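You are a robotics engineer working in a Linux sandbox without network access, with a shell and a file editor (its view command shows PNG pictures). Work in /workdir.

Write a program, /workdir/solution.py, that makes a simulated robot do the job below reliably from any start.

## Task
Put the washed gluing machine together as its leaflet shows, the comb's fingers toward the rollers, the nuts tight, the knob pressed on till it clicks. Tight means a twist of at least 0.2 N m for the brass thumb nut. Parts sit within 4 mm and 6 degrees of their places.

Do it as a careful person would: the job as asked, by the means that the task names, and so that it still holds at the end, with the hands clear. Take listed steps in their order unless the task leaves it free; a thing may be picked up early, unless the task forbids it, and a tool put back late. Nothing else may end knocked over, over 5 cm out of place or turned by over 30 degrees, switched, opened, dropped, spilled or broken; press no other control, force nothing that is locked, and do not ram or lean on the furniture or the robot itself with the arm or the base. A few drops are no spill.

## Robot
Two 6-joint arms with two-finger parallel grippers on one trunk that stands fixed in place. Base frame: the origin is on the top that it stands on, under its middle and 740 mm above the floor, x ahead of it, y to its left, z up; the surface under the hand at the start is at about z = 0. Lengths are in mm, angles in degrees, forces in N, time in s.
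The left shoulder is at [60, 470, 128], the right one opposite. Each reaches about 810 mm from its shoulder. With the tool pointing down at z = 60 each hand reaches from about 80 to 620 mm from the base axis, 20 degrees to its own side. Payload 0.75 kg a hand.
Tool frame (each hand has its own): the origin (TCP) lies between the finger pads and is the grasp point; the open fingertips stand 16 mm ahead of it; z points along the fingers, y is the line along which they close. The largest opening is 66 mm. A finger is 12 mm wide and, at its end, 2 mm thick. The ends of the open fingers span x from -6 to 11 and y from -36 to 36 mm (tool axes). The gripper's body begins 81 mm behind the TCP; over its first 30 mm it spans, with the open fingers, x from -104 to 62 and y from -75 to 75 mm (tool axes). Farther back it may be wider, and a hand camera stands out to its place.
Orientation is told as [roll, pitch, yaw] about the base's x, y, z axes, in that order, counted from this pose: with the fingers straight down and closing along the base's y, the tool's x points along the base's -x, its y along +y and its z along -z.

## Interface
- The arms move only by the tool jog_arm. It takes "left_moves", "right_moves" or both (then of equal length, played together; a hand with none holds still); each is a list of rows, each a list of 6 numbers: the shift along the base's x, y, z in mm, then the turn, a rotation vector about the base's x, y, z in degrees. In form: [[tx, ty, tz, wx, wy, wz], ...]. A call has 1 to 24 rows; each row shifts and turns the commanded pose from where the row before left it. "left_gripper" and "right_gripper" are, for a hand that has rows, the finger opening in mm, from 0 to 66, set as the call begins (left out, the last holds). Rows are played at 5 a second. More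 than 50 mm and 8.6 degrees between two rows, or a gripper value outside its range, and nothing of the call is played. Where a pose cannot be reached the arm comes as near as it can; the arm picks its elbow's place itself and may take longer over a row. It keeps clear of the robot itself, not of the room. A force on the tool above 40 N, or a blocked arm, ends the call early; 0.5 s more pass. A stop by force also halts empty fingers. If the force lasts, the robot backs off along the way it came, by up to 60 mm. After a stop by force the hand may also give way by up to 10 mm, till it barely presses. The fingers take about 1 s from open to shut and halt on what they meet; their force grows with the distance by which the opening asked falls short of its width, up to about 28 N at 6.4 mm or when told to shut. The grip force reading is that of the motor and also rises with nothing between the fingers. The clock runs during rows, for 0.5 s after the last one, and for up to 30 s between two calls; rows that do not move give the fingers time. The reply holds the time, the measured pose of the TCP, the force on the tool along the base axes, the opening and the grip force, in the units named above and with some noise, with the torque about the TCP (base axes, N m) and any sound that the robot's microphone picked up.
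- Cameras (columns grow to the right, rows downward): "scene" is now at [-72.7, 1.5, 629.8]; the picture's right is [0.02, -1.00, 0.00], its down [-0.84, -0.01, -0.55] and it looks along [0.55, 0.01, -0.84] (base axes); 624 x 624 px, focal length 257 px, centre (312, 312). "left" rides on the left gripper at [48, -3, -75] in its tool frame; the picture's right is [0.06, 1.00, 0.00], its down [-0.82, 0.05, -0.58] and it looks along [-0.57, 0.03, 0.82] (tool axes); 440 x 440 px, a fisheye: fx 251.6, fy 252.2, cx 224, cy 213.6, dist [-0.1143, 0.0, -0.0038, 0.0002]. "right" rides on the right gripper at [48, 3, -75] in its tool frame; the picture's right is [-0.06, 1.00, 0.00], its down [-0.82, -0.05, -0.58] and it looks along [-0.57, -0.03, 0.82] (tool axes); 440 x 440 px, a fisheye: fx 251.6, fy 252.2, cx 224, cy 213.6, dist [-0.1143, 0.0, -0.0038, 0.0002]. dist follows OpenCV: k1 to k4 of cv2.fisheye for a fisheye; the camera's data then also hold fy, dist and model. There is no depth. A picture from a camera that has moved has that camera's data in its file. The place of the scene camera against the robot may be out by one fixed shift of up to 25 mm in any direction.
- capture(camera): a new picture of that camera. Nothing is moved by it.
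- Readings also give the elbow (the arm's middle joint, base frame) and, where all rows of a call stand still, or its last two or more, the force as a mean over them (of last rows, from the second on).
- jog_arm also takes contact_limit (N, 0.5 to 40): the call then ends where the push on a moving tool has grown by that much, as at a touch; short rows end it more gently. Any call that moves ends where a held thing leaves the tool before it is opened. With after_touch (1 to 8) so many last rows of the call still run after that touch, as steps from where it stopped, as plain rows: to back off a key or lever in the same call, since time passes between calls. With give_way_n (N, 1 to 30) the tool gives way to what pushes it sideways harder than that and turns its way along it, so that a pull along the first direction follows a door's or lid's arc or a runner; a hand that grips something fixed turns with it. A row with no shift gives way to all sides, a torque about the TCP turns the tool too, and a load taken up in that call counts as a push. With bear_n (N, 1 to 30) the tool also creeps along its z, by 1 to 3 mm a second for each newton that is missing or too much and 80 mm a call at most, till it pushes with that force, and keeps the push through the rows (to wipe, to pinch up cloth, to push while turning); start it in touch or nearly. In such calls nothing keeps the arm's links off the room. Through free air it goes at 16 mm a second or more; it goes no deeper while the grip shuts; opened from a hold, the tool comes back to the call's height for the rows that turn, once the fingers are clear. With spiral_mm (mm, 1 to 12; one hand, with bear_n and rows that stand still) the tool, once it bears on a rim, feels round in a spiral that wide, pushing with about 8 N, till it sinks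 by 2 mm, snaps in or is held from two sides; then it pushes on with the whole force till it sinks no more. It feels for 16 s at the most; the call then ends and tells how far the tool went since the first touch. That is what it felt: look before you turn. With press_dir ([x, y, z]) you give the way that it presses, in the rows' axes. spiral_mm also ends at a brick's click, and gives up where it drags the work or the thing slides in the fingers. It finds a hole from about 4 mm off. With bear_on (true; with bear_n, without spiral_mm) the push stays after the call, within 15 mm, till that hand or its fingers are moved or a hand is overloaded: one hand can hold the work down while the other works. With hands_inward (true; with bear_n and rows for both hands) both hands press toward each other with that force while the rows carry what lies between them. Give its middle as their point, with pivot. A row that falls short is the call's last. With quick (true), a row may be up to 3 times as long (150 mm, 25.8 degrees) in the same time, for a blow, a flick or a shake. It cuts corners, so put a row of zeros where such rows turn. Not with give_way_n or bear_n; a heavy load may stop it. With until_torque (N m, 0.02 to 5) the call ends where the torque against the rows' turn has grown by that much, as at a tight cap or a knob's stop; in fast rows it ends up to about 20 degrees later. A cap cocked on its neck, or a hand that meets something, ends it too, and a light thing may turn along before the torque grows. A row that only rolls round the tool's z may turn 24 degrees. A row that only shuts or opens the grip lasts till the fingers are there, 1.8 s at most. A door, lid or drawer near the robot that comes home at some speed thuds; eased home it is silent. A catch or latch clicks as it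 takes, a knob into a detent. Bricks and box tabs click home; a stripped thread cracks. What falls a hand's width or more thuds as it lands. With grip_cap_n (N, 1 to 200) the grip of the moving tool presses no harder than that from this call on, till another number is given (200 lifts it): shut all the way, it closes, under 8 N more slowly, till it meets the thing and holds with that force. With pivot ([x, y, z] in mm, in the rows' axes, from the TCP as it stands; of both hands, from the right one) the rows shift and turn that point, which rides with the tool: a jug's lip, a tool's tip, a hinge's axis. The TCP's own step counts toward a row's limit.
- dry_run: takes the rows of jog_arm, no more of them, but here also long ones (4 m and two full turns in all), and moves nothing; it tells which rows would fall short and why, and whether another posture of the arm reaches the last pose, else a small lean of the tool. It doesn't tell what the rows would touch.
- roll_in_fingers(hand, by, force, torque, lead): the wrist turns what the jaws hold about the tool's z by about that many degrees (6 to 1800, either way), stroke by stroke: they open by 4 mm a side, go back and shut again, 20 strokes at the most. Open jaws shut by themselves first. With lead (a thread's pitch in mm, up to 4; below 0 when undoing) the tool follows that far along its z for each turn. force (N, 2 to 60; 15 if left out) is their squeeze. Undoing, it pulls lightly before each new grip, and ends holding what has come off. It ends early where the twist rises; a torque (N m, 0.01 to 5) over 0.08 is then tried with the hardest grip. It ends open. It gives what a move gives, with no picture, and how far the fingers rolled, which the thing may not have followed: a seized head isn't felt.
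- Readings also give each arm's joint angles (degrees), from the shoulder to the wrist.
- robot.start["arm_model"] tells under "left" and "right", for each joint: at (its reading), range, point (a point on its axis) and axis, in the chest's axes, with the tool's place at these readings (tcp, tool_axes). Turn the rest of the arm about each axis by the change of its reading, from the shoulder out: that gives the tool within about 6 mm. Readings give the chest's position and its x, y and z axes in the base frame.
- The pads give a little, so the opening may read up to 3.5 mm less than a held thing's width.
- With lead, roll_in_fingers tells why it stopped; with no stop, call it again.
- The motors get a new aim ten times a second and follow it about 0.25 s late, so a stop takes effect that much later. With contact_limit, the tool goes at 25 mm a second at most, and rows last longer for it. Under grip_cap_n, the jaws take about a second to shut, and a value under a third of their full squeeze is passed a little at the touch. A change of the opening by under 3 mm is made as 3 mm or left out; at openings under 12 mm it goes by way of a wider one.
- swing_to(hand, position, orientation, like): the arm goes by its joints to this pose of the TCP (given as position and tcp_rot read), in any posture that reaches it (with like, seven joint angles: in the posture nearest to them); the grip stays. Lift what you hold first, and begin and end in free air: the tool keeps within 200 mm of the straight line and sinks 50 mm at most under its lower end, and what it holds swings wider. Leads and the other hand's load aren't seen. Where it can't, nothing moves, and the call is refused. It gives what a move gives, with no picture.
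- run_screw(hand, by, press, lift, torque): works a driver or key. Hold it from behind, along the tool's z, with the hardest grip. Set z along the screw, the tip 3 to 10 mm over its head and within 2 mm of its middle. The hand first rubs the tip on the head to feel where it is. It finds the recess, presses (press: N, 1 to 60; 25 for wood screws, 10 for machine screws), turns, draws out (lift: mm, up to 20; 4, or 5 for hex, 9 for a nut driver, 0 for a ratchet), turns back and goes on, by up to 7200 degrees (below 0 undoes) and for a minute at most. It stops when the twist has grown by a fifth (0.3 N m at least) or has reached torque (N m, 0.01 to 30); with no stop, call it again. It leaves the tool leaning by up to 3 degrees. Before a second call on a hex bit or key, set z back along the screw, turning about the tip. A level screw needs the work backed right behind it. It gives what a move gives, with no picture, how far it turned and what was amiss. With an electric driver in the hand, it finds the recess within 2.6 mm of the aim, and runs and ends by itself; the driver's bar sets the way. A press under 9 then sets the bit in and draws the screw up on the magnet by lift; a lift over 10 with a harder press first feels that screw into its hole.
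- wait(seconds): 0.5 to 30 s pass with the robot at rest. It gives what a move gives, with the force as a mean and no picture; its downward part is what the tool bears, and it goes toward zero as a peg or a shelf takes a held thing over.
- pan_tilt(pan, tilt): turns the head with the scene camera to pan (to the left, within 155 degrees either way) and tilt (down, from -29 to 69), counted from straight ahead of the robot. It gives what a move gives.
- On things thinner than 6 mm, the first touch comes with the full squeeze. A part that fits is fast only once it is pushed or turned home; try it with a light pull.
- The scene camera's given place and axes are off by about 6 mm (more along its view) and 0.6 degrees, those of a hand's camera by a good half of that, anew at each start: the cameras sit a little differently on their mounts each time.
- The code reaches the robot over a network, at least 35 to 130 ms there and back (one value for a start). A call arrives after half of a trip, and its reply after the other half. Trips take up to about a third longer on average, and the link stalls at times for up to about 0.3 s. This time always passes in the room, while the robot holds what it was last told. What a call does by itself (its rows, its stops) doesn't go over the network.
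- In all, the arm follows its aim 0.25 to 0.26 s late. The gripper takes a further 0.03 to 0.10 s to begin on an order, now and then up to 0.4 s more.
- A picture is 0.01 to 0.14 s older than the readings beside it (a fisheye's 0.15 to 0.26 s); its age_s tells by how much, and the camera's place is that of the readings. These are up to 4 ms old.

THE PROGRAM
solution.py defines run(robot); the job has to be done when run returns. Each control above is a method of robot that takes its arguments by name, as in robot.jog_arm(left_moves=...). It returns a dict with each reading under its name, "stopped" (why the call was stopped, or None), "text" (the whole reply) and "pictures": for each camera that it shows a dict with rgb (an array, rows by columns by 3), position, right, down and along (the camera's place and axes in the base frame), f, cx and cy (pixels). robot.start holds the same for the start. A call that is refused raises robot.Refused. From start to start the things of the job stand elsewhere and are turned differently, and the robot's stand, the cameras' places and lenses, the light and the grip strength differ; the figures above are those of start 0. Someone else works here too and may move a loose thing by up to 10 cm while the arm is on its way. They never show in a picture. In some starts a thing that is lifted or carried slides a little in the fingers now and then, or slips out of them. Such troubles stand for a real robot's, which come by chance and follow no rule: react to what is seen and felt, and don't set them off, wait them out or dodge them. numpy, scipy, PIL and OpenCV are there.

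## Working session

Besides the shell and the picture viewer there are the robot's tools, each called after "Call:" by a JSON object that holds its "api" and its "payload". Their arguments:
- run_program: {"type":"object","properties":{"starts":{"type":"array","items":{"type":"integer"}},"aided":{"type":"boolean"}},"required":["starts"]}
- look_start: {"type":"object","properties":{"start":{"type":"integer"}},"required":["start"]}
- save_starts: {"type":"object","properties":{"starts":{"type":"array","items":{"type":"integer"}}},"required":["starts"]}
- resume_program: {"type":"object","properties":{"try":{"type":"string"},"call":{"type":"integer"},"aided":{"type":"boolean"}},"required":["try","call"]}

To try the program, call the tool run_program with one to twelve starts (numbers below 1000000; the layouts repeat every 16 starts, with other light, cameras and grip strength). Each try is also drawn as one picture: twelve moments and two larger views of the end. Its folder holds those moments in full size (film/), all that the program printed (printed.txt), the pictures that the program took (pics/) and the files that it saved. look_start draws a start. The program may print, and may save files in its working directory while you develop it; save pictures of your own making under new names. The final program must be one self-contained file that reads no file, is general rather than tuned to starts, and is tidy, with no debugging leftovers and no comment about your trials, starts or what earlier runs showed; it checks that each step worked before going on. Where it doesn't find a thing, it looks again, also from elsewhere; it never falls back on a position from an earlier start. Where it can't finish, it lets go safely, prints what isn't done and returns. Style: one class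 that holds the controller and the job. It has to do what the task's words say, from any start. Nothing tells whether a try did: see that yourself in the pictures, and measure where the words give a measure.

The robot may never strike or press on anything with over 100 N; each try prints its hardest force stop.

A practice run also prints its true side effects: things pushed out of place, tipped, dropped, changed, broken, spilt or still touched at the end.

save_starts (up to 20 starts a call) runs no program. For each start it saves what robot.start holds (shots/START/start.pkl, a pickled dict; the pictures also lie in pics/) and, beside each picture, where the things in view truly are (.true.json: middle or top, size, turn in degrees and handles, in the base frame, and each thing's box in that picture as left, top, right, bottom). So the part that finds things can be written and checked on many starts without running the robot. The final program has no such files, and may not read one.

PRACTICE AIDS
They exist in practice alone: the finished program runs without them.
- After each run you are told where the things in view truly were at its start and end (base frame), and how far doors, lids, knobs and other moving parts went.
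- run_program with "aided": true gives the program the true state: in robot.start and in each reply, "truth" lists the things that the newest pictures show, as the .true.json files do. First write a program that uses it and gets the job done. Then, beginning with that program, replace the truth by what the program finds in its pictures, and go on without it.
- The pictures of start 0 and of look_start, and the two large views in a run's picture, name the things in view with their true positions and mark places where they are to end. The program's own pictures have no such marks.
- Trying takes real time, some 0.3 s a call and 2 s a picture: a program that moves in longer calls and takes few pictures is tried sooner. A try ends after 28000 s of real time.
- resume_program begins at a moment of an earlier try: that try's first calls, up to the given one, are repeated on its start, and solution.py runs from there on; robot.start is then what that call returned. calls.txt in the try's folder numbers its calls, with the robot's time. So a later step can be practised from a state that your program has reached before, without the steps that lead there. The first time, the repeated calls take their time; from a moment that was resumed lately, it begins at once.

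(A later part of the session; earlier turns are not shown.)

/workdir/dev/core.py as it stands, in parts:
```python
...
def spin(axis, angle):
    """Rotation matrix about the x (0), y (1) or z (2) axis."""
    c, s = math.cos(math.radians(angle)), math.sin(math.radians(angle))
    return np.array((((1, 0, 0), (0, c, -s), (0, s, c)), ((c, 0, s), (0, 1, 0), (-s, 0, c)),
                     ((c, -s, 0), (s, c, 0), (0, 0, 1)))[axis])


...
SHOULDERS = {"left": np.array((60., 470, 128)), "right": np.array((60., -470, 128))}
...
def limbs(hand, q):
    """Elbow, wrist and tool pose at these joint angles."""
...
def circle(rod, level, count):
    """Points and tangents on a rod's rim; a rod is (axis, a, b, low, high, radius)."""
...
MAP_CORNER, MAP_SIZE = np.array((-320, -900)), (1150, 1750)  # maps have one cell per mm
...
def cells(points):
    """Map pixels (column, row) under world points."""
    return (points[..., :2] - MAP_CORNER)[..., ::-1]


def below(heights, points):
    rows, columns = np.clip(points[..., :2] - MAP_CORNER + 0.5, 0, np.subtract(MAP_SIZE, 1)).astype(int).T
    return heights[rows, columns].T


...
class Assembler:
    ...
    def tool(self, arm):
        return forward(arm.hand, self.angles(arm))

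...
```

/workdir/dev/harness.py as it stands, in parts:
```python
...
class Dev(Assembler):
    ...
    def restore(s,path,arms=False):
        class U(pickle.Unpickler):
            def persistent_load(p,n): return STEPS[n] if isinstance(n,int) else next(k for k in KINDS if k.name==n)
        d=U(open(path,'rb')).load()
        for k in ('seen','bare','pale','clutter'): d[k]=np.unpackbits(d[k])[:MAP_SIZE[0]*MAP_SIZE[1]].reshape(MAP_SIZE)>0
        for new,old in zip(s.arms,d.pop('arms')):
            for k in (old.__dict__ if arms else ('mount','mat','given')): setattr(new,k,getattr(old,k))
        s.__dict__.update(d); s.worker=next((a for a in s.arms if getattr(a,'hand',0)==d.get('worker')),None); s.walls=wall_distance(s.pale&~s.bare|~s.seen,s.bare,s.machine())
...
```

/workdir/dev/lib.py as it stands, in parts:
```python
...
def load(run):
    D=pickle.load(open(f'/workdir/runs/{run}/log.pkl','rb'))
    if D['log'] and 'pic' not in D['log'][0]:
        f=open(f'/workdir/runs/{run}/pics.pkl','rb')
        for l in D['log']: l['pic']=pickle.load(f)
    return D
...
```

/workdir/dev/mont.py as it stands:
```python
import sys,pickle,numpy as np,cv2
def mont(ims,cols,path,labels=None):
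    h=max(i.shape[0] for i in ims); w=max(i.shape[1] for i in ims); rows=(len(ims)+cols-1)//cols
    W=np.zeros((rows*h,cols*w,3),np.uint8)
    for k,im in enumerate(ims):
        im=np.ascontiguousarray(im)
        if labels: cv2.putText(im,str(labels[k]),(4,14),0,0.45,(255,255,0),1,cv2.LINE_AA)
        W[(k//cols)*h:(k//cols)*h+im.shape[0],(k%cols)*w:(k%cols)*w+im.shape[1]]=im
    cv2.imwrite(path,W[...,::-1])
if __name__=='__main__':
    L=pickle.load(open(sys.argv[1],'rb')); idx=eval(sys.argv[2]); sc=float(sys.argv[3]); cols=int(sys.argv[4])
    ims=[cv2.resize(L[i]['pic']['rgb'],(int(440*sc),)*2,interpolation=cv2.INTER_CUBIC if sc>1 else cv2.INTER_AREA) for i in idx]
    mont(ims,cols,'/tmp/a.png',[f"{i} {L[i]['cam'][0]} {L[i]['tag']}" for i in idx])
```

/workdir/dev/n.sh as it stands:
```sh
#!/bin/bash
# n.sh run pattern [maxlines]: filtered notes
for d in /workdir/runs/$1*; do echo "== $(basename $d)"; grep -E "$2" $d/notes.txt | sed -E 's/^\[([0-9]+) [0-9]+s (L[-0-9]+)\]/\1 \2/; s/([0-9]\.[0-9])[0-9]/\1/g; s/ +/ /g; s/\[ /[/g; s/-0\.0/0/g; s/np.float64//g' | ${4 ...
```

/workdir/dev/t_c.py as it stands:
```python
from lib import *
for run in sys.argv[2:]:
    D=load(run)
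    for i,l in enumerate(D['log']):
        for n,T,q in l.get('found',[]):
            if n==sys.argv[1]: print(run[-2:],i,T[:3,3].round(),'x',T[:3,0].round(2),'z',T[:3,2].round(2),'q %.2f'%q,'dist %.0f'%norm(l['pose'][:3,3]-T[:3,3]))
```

```bash
cd /workdir/dev; ./n.sh 040_start77 "." 2000 | sed -n '/===== 12/,$p' | head -30; python t_c.py "cap bar" 040_start77 | tail -12; ./n.sh 040_start72 "." 2000 | sed -n '/===== 13/,$p' | grep -v line_up | head -70;  python t_c.py "nut" 040_start72 | tail -32
```

```text
483 L146 ===== 12 cap bar
483 L146 SETBACK no cap bar is seen within reach do:1934 fetch:1608 choose:1598
487 L147 ===== 12 cap bar
487 L147 SETBACK no cap bar is seen within reach do:1934 fetch:1608 choose:1598
512 L155 TEXT [0.8 -3.9 7.3 -1.1 -5.7 0.3] []
556 L176 ===== 12 cap bar
556 L176 SETBACK no cap bar is seen within reach do:1934 fetch:1608 choose:1598
624 L205 ===== 12 cap bar
624 L205 SETBACK no cap bar is seen within reach do:1934 fetch:1608 choose:1598
687 L232 ===== 12 cap bar
687 L232 SETBACK no cap bar is seen within reach do:1934 fetch:1608 choose:1598
713 L240 TEXT [1.0 -4.2 7.6 -1.3 -5.8 0.6] []
757 L261 ===== 12 cap bar
757 L261 SETBACK no cap bar is seen within reach do:1934 fetch:1608 choose:1598
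77 201 [142.00   5.00   8.00] x [-0.07  1.00  0.00] z [1.00 0.07 0.02] q 1.16 dist 275
77 206 [141.00   5.00   8.00] x [-0.07  1.00 -0.00] z [1.00 0.07 0.01] q 1.32 dist 244
77 210 [142.00   5.00   8.00] x [-0.08  1.00 -0.00] z [1.00 0.08 0.02] q 1.12 dist 285
77 211 [141.00   4.00   9.00] x [-0.07  1.00  0.00] z [ 1.00  0.07 -0.00] q 1.31 dist 245
77 212 [141.00   4.00   8.00] x [-0.10  0.99  0.00] z [0.99 0.10 0.01] q 1.10 dist 284
77 213 [141.00   5.00   7.00] x [-0.08  1.00 -0.00] z [1.00 0.08 0.02] q 1.33 dist 255
77 233 [141.00   5.00   8.00] x [-0.07  1.00  0.00] z [1.00 0.07 0.00] q 1.32 dist 242
77 237 [142.00   5.00   8.00] x [-0.08  1.00 -0.00] z [1.00 0.08 0.02] q 1.15 dist 284
77 238 [141.00   5.00   9.00] x [-0.08  1.00  0.00] z [ 1.00  0.08 -0.00] q 1.29 dist 245
77 239 [141.00   4.00   8.00] x [-0.10  0.99  0.00] z [0.99 0.10 0.01] q 1.12 dist 283
77 240 [141.00   5.00   8.00] x [-0.08  1.00  0.00] z [1.00 0.08 0.01] q 1.36 dist 241
77 256 [141.00   6.00   8.00] x [-0.06  1.00 -0.01] z [1.00 0.06 0.02] q 1.07 dist 327
656 L193 ===== 13 nut
656 L193 PLAN nut right 18.0 False [392.5 -350.2 6.3] tool z [0.0 0.0 -1.0] x [-0.9 -0.2 0]
658 L194 scan [array([1.3, 1.0, 1.9, -0.1, -0.7, 0])]
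658 L194 refit 0.6 [-0.3 0 0.8 0 -0.6 0.0]
662 L195 refit 0.6 [0.5 -0.3 -1.5 0.0 0.7 0.0]
664 L195 miss [-2.8 1.7 -0.5 0.1 -1.0 0]
665 L195 gap 24.4 33.3
667 L196 hold 0.7 68 [0.0 0.1 -0.9 0.1 3.8 0] frame 0.0 0
669 L196 STOP stopped in row 14 (right hand): the held thing left the tool; the commanded pose is now th
669 L196 SETBACK the nut slipped out of the right hand do:1934 fetch:1615 set_down:1567 travel:1309 follow:1194 play:1171
675 L197 ===== 13 nut
675 L197 PLAN nut left 2.5 True [305.7 37.2 5.9] tool z [0 0 -1.0] x [-0.9 0.2 0.0]
677 L198 scan [array([-0.1, -0.2, -1.1, 0.1, 0.1, 0])]
677 L198 refit 0.6 [0.2 0 -0.7 0.2 0.2 0]
682 L199 refit 0.6 [0 0.1 0.4 0.1 0.2 0.0]
683 L199 miss [0.0 0.1 -0.7 0.5 -0.8 -0.2]
684 L199 gap 24.0 32.8
685 L199 STOP stopped in row 8 (left hand): the held thing left the tool; the commanded pose is now the 
685 L199 SETBACK the nut slipped out of the left hand do:1934 fetch:1610 take:1539 grab:1519 shift:1211 trace:1206 play:1171
691 L201 ===== 13 nut
691 L201 PLAN nut left 7.6 True [301.2 41.0 6.3] tool z [0.0 0 -1.0] x [-0.9 0.2 0]
693 L202 scan []
693 L202 refit 0.2 [-1.1 -0.1 -0.5 -0.1 0.1 0]
693 L202 SETBACK the nut does not lie where it was seen do:1934 fetch:1610 take:1539 refit:1482
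754 L229 ===== 13 nut
754 L229 PLAN nut left 5.6 True [300.7 41.0 6.3] tool z [0.0 0 -1.0] x [-0.9 0.2 0]
757 L230 scan []
757 L230 refit 0.2 [-1.1 0.0 0.1 -0.1 0.0 0.0]
757 L230 SETBACK the nut does not lie where it was seen do:1934 fetch:1610 take:1539 refit:1482
819 L257 ===== 13 nut
819 L257 PLAN nut left 5.6 True [300.5 40.8 6.5] tool z [0.0 0 -1.0] x [-0.9 0.2 0]
822 L258 scan []
822 L258 refit 0.3 [-1.4 0.3 0.3 -0.1 0.1 0]
822 L258 SETBACK the nut does not lie where it was seen do:1934 fetch:1610 take:1539 refit:1482
889 L288 ===== 13 nut
889 L288 PLAN nut left 5.5 True [305.5 40.0 6.6] tool z [0 0.0 -1.0] x [-1.0 0 0.0]
892 L289 scan []
892 L289 refit 0.2 [0.9 -1.4 0 -0.3 0 0.0]
892 L289 SETBACK the nut does not lie where it was seen do:1934 fetch:1610 take:1539 refit:1482
72 201 [301.00  41.00   6.00] x [ 1.00 -0.00  0.00] z [-0.00  0.00  1.00] q 1.21 dist 295
72 204 [301.00  41.00   6.00] x [ 1.00 -0.00  0.00] z [-0.00  0.00  1.00] q 1.18 dist 300
72 221 [  90.00 -167.00    7.00] x [ 1.00 -0.00  0.00] z [-0.00  0.00  1.00] q 1.73 dist 249
72 222 [ 337.00 -332.00    7.00] x [ 1.00 -0.00  0.00] z [-0.00  0.00  1.00] q 1.66 dist 262
72 222 [ 476.00 -250.00    6.00] x [ 1.00 -0.00  0.00] z [-0.00  0.00  1.00] q 1.59 dist 313
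72 223 [ 476.00 -249.00    7.00] x [ 1.00 -0.00 -0.00] z [ 0.00 -0.00  1.00] q 1.59 dist 240
72 224 [  90.00 -167.00    6.00] x [ 1.00 -0.00 -0.00] z [0.00 0.00 1.00] q 1.73 dist 245
72 227 [ 338.00 -330.00    7.00] x [1.00 0.00 0.00] z [-0.00  0.00  1.00] q 1.61 dist 242
72 228 [  91.00 -166.00    6.00] x [ 1.00 -0.00  0.00] z [-0.00 -0.00  1.00] q 1.73 dist 254
72 232 [301.00  41.00   7.00] x [ 1.00 -0.00  0.00] z [-0.00  0.00  1.00] q 1.25 dist 300
72 242 [301.00  41.00   6.00] x [ 1.00 -0.00 -0.00] z [0.00 0.00 1.00] q 1.05 dist 288
72 247 [ 338.00 -331.00    6.00] x [1.00 0.00 0.00] z [-0.00  0.00  1.00] q 1.63 dist 327
72 249 [  89.00 -167.00    7.00] x [ 1.00  0.00 -0.00] z [ 0.00 -0.00  1.00] q 1.68 dist 257
72 250 [ 337.00 -331.00    6.00] x [ 0.71  0.71 -0.00] z [-0.00  0.00  1.00] q 1.66 dist 260
72 251 [ 476.00 -250.00    7.00] x [ 1.00 -0.00 -0.00] z [ 0.00 -0.01  1.00] q 1.71 dist 260
72 251 [ 337.00 -331.00    7.00] x [ 1.00  0.00 -0.00] z [ 0.00 -0.00  1.00] q 1.68 dist 246
72 252 [  90.00 -167.00    6.00] x [ 1.00 -0.00  0.00] z [-0.00  0.00  1.00] q 1.64 dist 231
72 254 [  91.00 -167.00    6.00] x [0.71 0.71 0.00] z [-0.00  0.00  1.00] q 1.70 dist 259
72 256 [ 476.00 -250.00    7.00] x [1.00 0.00 0.00] z [-0.00  0.00  1.00] q 1.58 dist 254
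72 257 [  89.00 -167.00    6.00] x [ 1.00 -0.00 -0.00] z [ 0.00 -0.00  1.00] q 1.66 dist 271
72 260 [306.00  40.00   7.00] x [ 1.00  0.00 -0.00] z [ 0.00 -0.00  1.00] q 1.20 dist 303
72 276 [ 339.00 -329.00    6.00] x [1.00 0.00 0.00] z [-0.00 -0.00  1.00] q 1.62 dist 306
72 278 [  89.00 -167.00    6.00] x [ 1.00  0.00 -0.00] z [ 0.00 -0.00  1.00] q 1.74 dist 232
72 279 [ 336.00 -331.00    6.00] x [ 1.00 -0.00  0.00] z [-0.00  0.00  1.00] q 1.61 dist 305
72 279 [  90.00 -167.00    6.00] x [1.00 0.00 0.00] z [-0.00 -0.00  1.00] q 1.62 dist 279
72 281 [ 337.00 -331.00    6.00] x [ 1.00 -0.00  0.00] z [-0.00 -0.00  1.00] q 1.73 dist 248
72 281 [ 477.00 -250.00    6.00] x [1.00 0.00 0.00] z [-0.00 -0.00  1.00] q 1.68 dist 265
72 282 [  89.00 -166.00    6.00] x [0.71 0.71 0.00] z [-0.00  0.00  1.00] q 1.66 dist 255
72 283 [ 338.00 -330.00    7.00] x [ 1.00  0.00 -0.00] z [ 0.00 -0.00  1.00] q 1.67 dist 250
72 284 [  90.00 -167.00    6.00] x [1.00 0.00 0.00] z [-0.00 -0.00  1.00] q 1.68 dist 272
72 286 [  89.00 -167.00    6.00] x [ 1.00 -0.00  0.00] z [-0.00 -0.00  1.00] q 1.69 dist 266
72 287 [ 475.00 -249.00    6.00] x [1.00 0.00 0.00] z [-0.00  0.00  1.00] q 1.63 dist 297
```

```bash
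cd /workdir/runs; for d in 03[4-7]* 040*; do [ -f $d/notes.txt ] || continue; n=$(grep -c "gap " $d/notes.txt); s=$(grep -c "slipped" $d/notes.txt); [ $s -gt 0 ] && { echo "== $d grips $n slips $s"; grep -B4 "slipped" $d/notes.txt | grep -E "miss|STOP|slipped" | sed -E 's/^\[([0-9]+) [0-9]+s (L[-0-9]+)\]/\1 \2/; s/:[0-9]+//g; s/the held thing.*//; s/SETBACK the//; s/slipped out of the//;s/follow play//; s/shift trace play//; s/ +/ /g' | cut -c1-110; } || echo "== $d grips $n"; done 2>/dev/null | grep -v "grips 0"
```

```text
== 034_start19 grips 6
== 035_start19 grips 1
== 036_start32 grips 4
== 036_start35 grips 7 slips 1
254 L80 STOP stopped in row 11 (left hand): 
254 L80 steel roller left hand do put_in insert peck rub trace play
== 036_start40 grips 5 slips 1
180 L61 STOP stopped in row 4 (left hand): 
180 L61 brass roller left hand do put_in insert peck line_up play
== 036_start42 grips 19 slips 1
895 L223 STOP stopped in row 6 (right hand): 
895 L223 nut right hand do start_nut insert peck line_up play
== 036_start45 grips 6 slips 1
99 L37 miss [ 0.61 0.31 -0.29 -0.17 -0.15 -0.56]
101 L37 STOP stopped in row 6 (right hand): 
101 L37 bearing right hand do put_in fetch take grab 
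== 037_start48 grips 24 slips 1
278 L96 miss [ 0.74 2.44 0.74 -0.20 -0.26 -0.58]
280 L96 STOP stopped in row 8 (left hand): 
280 L96 comb left hand do fetch take grab 
== 037_start49 grips 23
== 037_start50 grips 21
== 037_start51 grips 24 slips 2
239 L72 miss [-3.39 1.88 0.46 0.12 -0.53 0.03]
243 L73 STOP stopped in row 5 (left hand): 
243 L73 steel roller left hand do mount approach travel 
482 L140 miss [ 1.74 -4.58 -0.33 0.36 0.30 -0.18]
484 L140 STOP stopped in row 8 (right hand): 
484 L140 cap bar right hand do fetch take grab 
== 037_start52 grips 24
== 037_start56 grips 13
== 037_start58 grips 8
== 037_start61 grips 5 slips 1
96 L36 miss [-0.41 0.07 -0.12 -0.21 -0.57 -0.81]
98 L36 STOP stopped in row 8 (right hand): 
98 L36 bearing right hand do fetch take grab 
== 040_start69 grips 26
== 040_start70 grips 26
== 040_start71 grips 31 slips 5
188 L59 miss [ 1.04 0.18 0.44 0.45 0.12 -0.59]
190 L59 STOP stopped in row 8 (left hand): 
190 L59 brass roller left hand do fetch take grab 
376 L111 STOP stopped in row 24 (left hand): 
376 L111 rubber roller left hand do mount approach travel 
697 L210 STOP stopped in row 19 (right hand): 
697 L210 nut right hand do fetch set_down travel 
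708 L213 miss [-1.67 -0.65 -0.53 0.19 -0.39 0.14]
710 L213 STOP stopped in row 6 (right hand): 
710 L213 nut right hand do fetch take grab 
842 L234 miss [-3.17 -0.31 -1.10 -0.37 0.95 -0.31]
847 L235 STOP stopped in row 5 (right hand): 
847 L235 nut right hand do fetch set_down travel 
== 040_start72 grips 28 slips 5
119 L42 miss [-0.13 1.11 -6.85 0.70 0.22 0.64]
123 L43 STOP stopped in row 9 (right hand): 
123 L43 bearing right hand do mount approach travel 
138 L48 miss [-0.40 -0.41 1.26 0.28 0.01 0.39]
140 L48 STOP stopped in row 8 (right hand): 
140 L48 bearing right hand do fetch take grab 
624 L184 miss [-0.55 -0.60 -0.81 -0.19 -0.49 -0.51]
626 L184 STOP stopped in row 7 (right hand): 
626 L184 cap bar right hand do fetch take grab 
664 L195 miss [-2.85 1.76 -0.51 0.19 -1.07 -0.05]
669 L196 STOP stopped in row 14 (right hand): 
669 L196 nut right hand do fetch set_down travel 
683 L199 miss [ 0.00 0.15 -0.71 0.52 -0.87 -0.23]
685 L199 STOP stopped in row 8 (left hand): 
685 L199 nut left hand do fetch take grab 
== 040_start73 grips 21
== 040_start75 grips 25 slips 2
173 L59 miss [-1.82 1.07 -0.08 -0.71 0.27 -0.12]
177 L60 STOP stopped in row 6 (left hand): 
177 L60 comb left hand do mount approach travel 
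882 L203 miss [ 2.62 -3.86 -0.02 0.40 0.15 -0.11]
884 L203 STOP stopped in row 8 (right hand): 
884 L203 nut right hand do fetch take grab 
== 040_start76 grips 20
== 040_start77 grips 17 slips 1
416 L128 miss [-2.60 -0.21 -0.46 -0.27 -0.17 0.39]
420 L129 STOP stopped in row 1 (left hand): 
420 L129 cap bar left hand do mount approach travel 
```

```bash
cd /workdir/dev; grep -B8 -A6 "was blocked" ../runs/040_start72/notes.txt | cut -c1-200 | grep -v line_up | head -30;  ./n.sh 040_start71 "." 2000 | sed -n '/===== 9 /,/DONE 11/p' | grep -E "PLAN|SETB|====|DONE"; python t_c.py bearing 040_start71 | tail -22;  ./n.sh 040_start73 "." 2000 | grep -B5 -A3 -E "SETB" | grep -v line_up; grep CENSUS ../runs/040_start7[36]/notes.txt | cut -c1-500
```

```text
[202 583s L64] PLAN bearing right 5.02 False [ 189.41 -360.14   16.61] tool z [-0.27 -0.15 -0.95] x [-0.83 -0.47  0.31]
[204 616s L65] scan [array([ 0.42,  0.08,  0.35, -0.08,  0.24, -0.89])]
[204 616s L65] refit 0.84 [ 0.01 -0.01  0.51 -0.15  0.08  0.36]
[208 622s L66] refit 0.83 [-0.18  0.20 -1.46 -0.08 -0.06  0.54]
[209 624s L66] miss [ 0.58 -1.14 -0.12 -0.32  0.46  0.48]
[210 625s L66] gap 18.4 33.3
[212 628s L67] hold 0.72 109 [ 0.27  0.08 -1.38  0.35  0.55  0.15] frame 0.00 0
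[213 633s L67] STOP stopped in row 21 (right hand): the arm was blocked (upper arm on something outside); the 
[213 633s L67] SETBACK the right arm was halted: stopped in row 21 (right hand): the arm was blocked (upper arm on something outside); the commanded pose is now the measured one do:1934 fetch:1615 set
[215 634s L68] hold 0.76 110 [ 0.11 -0.16  0.88  0.16  0.07 -0.11] frame 0.97 10
[217 638s L69] hold 0.78 110 [-0.04  0.02  0.26  0.22  0.22  0.06] frame 0.00 0
[219 641s L69] set [ 0.92 -0.24  1.11  0.10 -0.04  0.17]
[225 649s L71] ===== 1 bearing
[225 649s L71] PLAN bearing right 2.73 False [ 191.81 -359.26   16.28] tool z [-0.24 -0.14 -0.96] x [-0.84 -0.47  0.28]
[227 681s L72] scan [array([-0.55, -0.40,  0.07, -0.38,  0.55, -0.15])]
405 L119 ===== 9 bearing
405 L119 PLAN bearing right 16.5 False [379.5 -419.2 7.7] tool z [0.0 0.0 -1.0] x [-1.0 0 0]
425 L124 PLAN bearing left 2.5 True [141.0 -61.4 7.1] tool z [0 0.0 -1.0] x [0 1.0 0.0]
451 L132 DONE 10 call 451 wall 1052
451 L132 ===== 10 bearing
451 L132 SETBACK no bearing is seen within reach do:1934 fetch:1608 choose:1598
456 L133 ===== 10 bearing
456 L133 PLAN bearing right 13.8 False [616.0 -390.0 7.5] tool z [0.0 0 -1.0] x [0.5 -0.8 0.0]
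475 L138 PLAN bearing right 173.8 False [541.1 -453.4 7.3] tool z [0.6 0.3 -0.7] x [0.5 0.3 0.7]
494 L143 SETBACK no bearing is seen within reach do:1934 fetch:1608 choose:1598
562 L172 ===== 10 bearing
562 L172 PLAN bearing right 0.6 False [548.6 -391.5 15.1] tool z [0.0 0 -1.0] x [-0.8 -0.4 0.0]
584 L177 PLAN bearing right 34.4 False [540.6 -448.4 14.7] tool z [0.6 0.3 -0.7] x [-0.6 -0.3 -0.7]
604 L182 PLAN bearing right 2.5 True [145.2 0.1 8.0] tool z [0.0 0.0 -1.0] x [-0.5 -0.8 0]
630 L190 DONE 11 call 630 wall 1548
71 39 [139.00 -59.00  14.00] x [-0.01 -0.00  1.00] z [0.87 0.50 0.01] q 1.62 dist 121
71 40 [135.00 -61.00  14.00] x [-0.01  0.00  1.00] z [0.85 0.53 0.00] q 1.65 dist 159
71 120 [ 379.00 -418.00    7.00] x [1.00 0.05 0.00] z [ 0.00 -0.00 -1.00] q 1.57 dist 153
71 124 [141.00 -61.00   7.00] x [ 0.00 -1.00 -0.01] z [-0.00  0.01 -1.00] q 1.56 dist 136
71 125 [142.00 -63.00   7.00] x [ 0.00 -1.00 -0.00] z [-0.00  0.00 -1.00] q 1.68 dist 145
71 133 [ 616.00 -390.00    8.00] x [0.82 0.58 0.00] z [-0.00  0.00  1.00] q 1.40 dist 251
71 134 [ 617.00 -390.00    7.00] x [ 0.82  0.58 -0.00] z [-0.00  0.00  1.00] q 1.72 dist 156
71 138 [ 541.00 -453.00    7.00] x [0.85 0.53 0.00] z [-0.01  0.01  1.00] q 1.62 dist 133
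71 139 [ 541.00 -452.00    6.00] x [0.85 0.53 0.01] z [-0.01  0.01  1.00] q 1.63 dist 161
71 143 [ 550.00 -389.00   15.00] x [-0.00  0.00  1.00] z [-0.87 -0.50 -0.00] q 1.57 dist 126
71 146 [ 549.00 -388.00    8.00] x [-0.31  0.95  0.00] z [ 0.00  0.00 -1.00] q 1.08 dist 278
71 147 [ 557.00 -397.00    8.00] x [-0.77  0.64  0.00] z [ 0.00 -0.00  1.00] q 1.12 dist 284
71 163 [ 548.00 -391.00   16.00] x [-0.01  0.01 -1.00] z [ 0.83  0.55 -0.00] q 1.47 dist 235
71 164 [ 549.00 -391.00   16.00] x [ 0.01 -0.00 -1.00] z [-0.84 -0.54 -0.00] q 1.42 dist 305
71 165 [ 129.00 -252.00   16.00] x [-0.00 -0.00 -1.00] z [-0.53  0.85 -0.00] q 1.03 dist 256
71 166 [ 549.00 -392.00   15.00] x [ 0.00 -0.01 -1.00] z [-0.87 -0.49  0.00] q 1.32 dist 236
71 167 [ 282.00 -299.00   16.00] x [-0.00 -0.00 -1.00] z [-0.28  0.96 -0.00] q 1.12 dist 247
71 167 [ 137.00 -252.00   16.00] x [ 0.00 -0.00 -1.00] z [0.72 0.70 0.00] q 1.09 dist 238
71 173 [ 549.00 -391.00   15.00] x [-0.00  0.00 -1.00] z [-0.87 -0.49 -0.00] q 1.51 dist 155
71 177 [ 541.00 -448.00   15.00] x [ 0.00 -0.00  1.00] z [ 0.87  0.50 -0.00] q 1.52 dist 127
71 178 [ 543.00 -446.00   14.00] x [ 0.00  0.01 -1.00] z [0.85 0.52 0.00] q 1.58 dist 168
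71 183 [144.00   1.00   6.00] x [-0.49 -0.87  0.00] z [-0.02  0.01 -1.00] q 1.71 dist 148
165 L54 hold 0.7 173 [0 0.2 -0.6 0.0 1.3 0.4] frame 0.7 400
165 L54 PECK False [0.0 0.0 0.0] [0.1 -0.1 1.4 1.2 0.1 -0.2] short -4.2 [0.3, -1.7, 2.5]
170 L55 CHECK [0.6 0.1 -0.2 0.1 0.0 0.2] 0.0
170 L55 DONE 4 call 170 wall 457
170 L55 ===== 4 comb
170 L55 SETBACK no comb is seen within reach do:1934 fetch:1608 choose:1598
174 L56 ===== 4 comb
174 L56 PLAN comb left 2.5 True [424.9 315.6 21.6] tool z [0.0 -0.1 -0.9] x [-0.2 0.9 -0.1]
176 L57 scan [array([-1.3, 0.1, 0.2, -2.1, 7.1, -0.2])]
--
456 L138 PLAN nut right 18.0 False [444.9 -408.7 6.3] tool z [0 0 -1.0] x [-0.9 -0.2 0.0]
458 L139 scan [array([-1.8, 0, 0.9, 0.2, -0.6, 0.0]), array([-25.6, 61.0, -0.2, 0.3, 0.0, 0])]
458 L139 refit 0.6 [0 0 0.3 0.1 -0.5 0]
465 L140 refit 0.0 [0.0 -1.3 0.0 0.1 0 0.0]
465 L140 SETBACK the nut does not lie where it was seen do:1934 fetch:1610 take:1539 grab:1501 refit:1482
471 L142 ===== 13 nut
471 L142 PLAN nut right 18.0 False [114.6 -203.5 6.3] tool z [0.0 0.0 -1.0] x [-0.2 -0.9 0]
473 L143 scan [array([-2.2, -0.7, 0.2, 0.2, 0.1, 0.0])]
../runs/040_start73/notes.txt:[49 151s L22] CENSUS bea(378,-411,1.6) beav(293,-413,1.6) beav(234,-332,1.6) bea(136,-147,1.5) bra(241,267,1.5) cap(248,-507,1.3) cap(399,-213,1.2) comv(443,310,1.2) com(425,314,1.5) kno(457,-279,1.4) nut(356,-332,1.6) nut(445,-409,1.7) nut(421,-348,1.8) nut(115,-204,1.7) pan(463,-1,1.4) rub(307,281,1.7) spa(126,-335,1.5) spa(186,-117,1.5) ste(367,297,1.2)
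../runs/040_start76/notes.txt:[56 194s L24] CENSUS bea(42,-244,1.7) bea(77,-80,1.5) beav(250,-374,1.5) beav(175,-266,1.5) bra(44,202,1.6) cap(306,-275,1.4) com(293,233,1.7) kno(315,-193,1.5) nut(376,-461,1.7) nut(358,-526,1.7) nut(49,-348,1.6) nut(328,-360,1.7) pan(358,27,1.5) rub(113,196,1.7) spa(451,-336,1.6) spa(317,-117,1.5) ste(175,189,1.3)
```

```bash
cd /workdir/dev; cat > t_wall.py <<'E'
from lib import *
exec(open('/workdir/dev/harness.py').read())
ims=[]
for run,ck,i in (('040_start72',2,68),('037_start56',9,118)):
    a=Dev.__new__(Dev); a.arms=[Record(),Record()]; a.restore(f'/workdir/runs/{run}/ck{ck}.pkl',arms=True); a.note=lambda *x:None
    D=pickle.load(open(f'/workdir/runs/{run}/log.pkl','rb'))
    for j in (i-1,i,i+1):
        q=D['log'][j]['motors']; elbow,wrist,tool=limbs('right',q); corner=SHOULDERS['right']+300*(spin(2,q[0])@spin(1,q[1]-11.3))[:,2]
        print(j,q.round(),corner.round(),below(a.walls,corner).round(),tool[:3,3].round())
    im=np.zeros((*MAP_SIZE,3),np.uint8); im[a.bare]=(0,130,0); im[a.pale&~a.bare]=(200,200,200); im[~a.seen]=(0,0,100); im[(a.walls<0)]//=2; im[np.abs(a.walls)<2]=(255,0,0)
    for s in SHOULDERS.values(): cv2.circle(im,cells(s).astype(int),50,(255,255,0),3)
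    ims.append(cv2.resize(im[::-1,::-1],None,fx=.4,fy=.4))
mont(ims,2,'/tmp/a.png')
E
python t_wall.py; grep -E "L6[0-9]\].*(PLAN|set |SETB)" ../runs/040_start72/notes.txt | cut -c1-150
```

```text
67 [ 35.00  -2.00 125.00   4.00  79.00   6.00] [   6.00 -509.00  421.00] 83.0 [ 189.00 -361.00   84.00]
68 [ 39.00 -13.00 136.00  19.00  66.00  61.00] [ -37.00 -548.00  401.00] 43.0 [ 144.00 -326.00   74.00]
69 [ 35.00  -1.00 126.00   5.00  75.00   5.00] [  10.00 -506.00  422.00] 87.0 [ 191.00 -357.00   74.00]
117 [  58.00   -4.00  135.00   13.00   51.00 -102.00] [  18.00 -537.00  417.00] 59.0 [ 136.00 -283.00   39.00]
118 [ 59.00 -10.00 132.00  12.00  61.00 -99.00] [   4.00 -562.00  408.00] 31.0 [ 129.00 -286.00   74.00]
119 [ 59.00 -10.00 115.00  10.00  88.00 -93.00] [   3.00 -565.00  407.00] 28.0 [ 131.00 -286.00  162.00]
[198 580s L63] set [-0.54 -0.21  0.15  0.32 -0.05 -0.32]
[202 583s L64] PLAN bearing right 5.02 False [ 189.41 -360.14   16.61] tool z [-0.27 -0.15 -0.95] x [-0.83 -0.47  0.31]
[213 633s L67] SETBACK the right arm was halted: stopped in row 21 (right hand): the arm was blocked (upper arm on something outside); the commanded p
[219 641s L69] set [ 0.92 -0.24  1.11  0.10 -0.04  0.17]
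```

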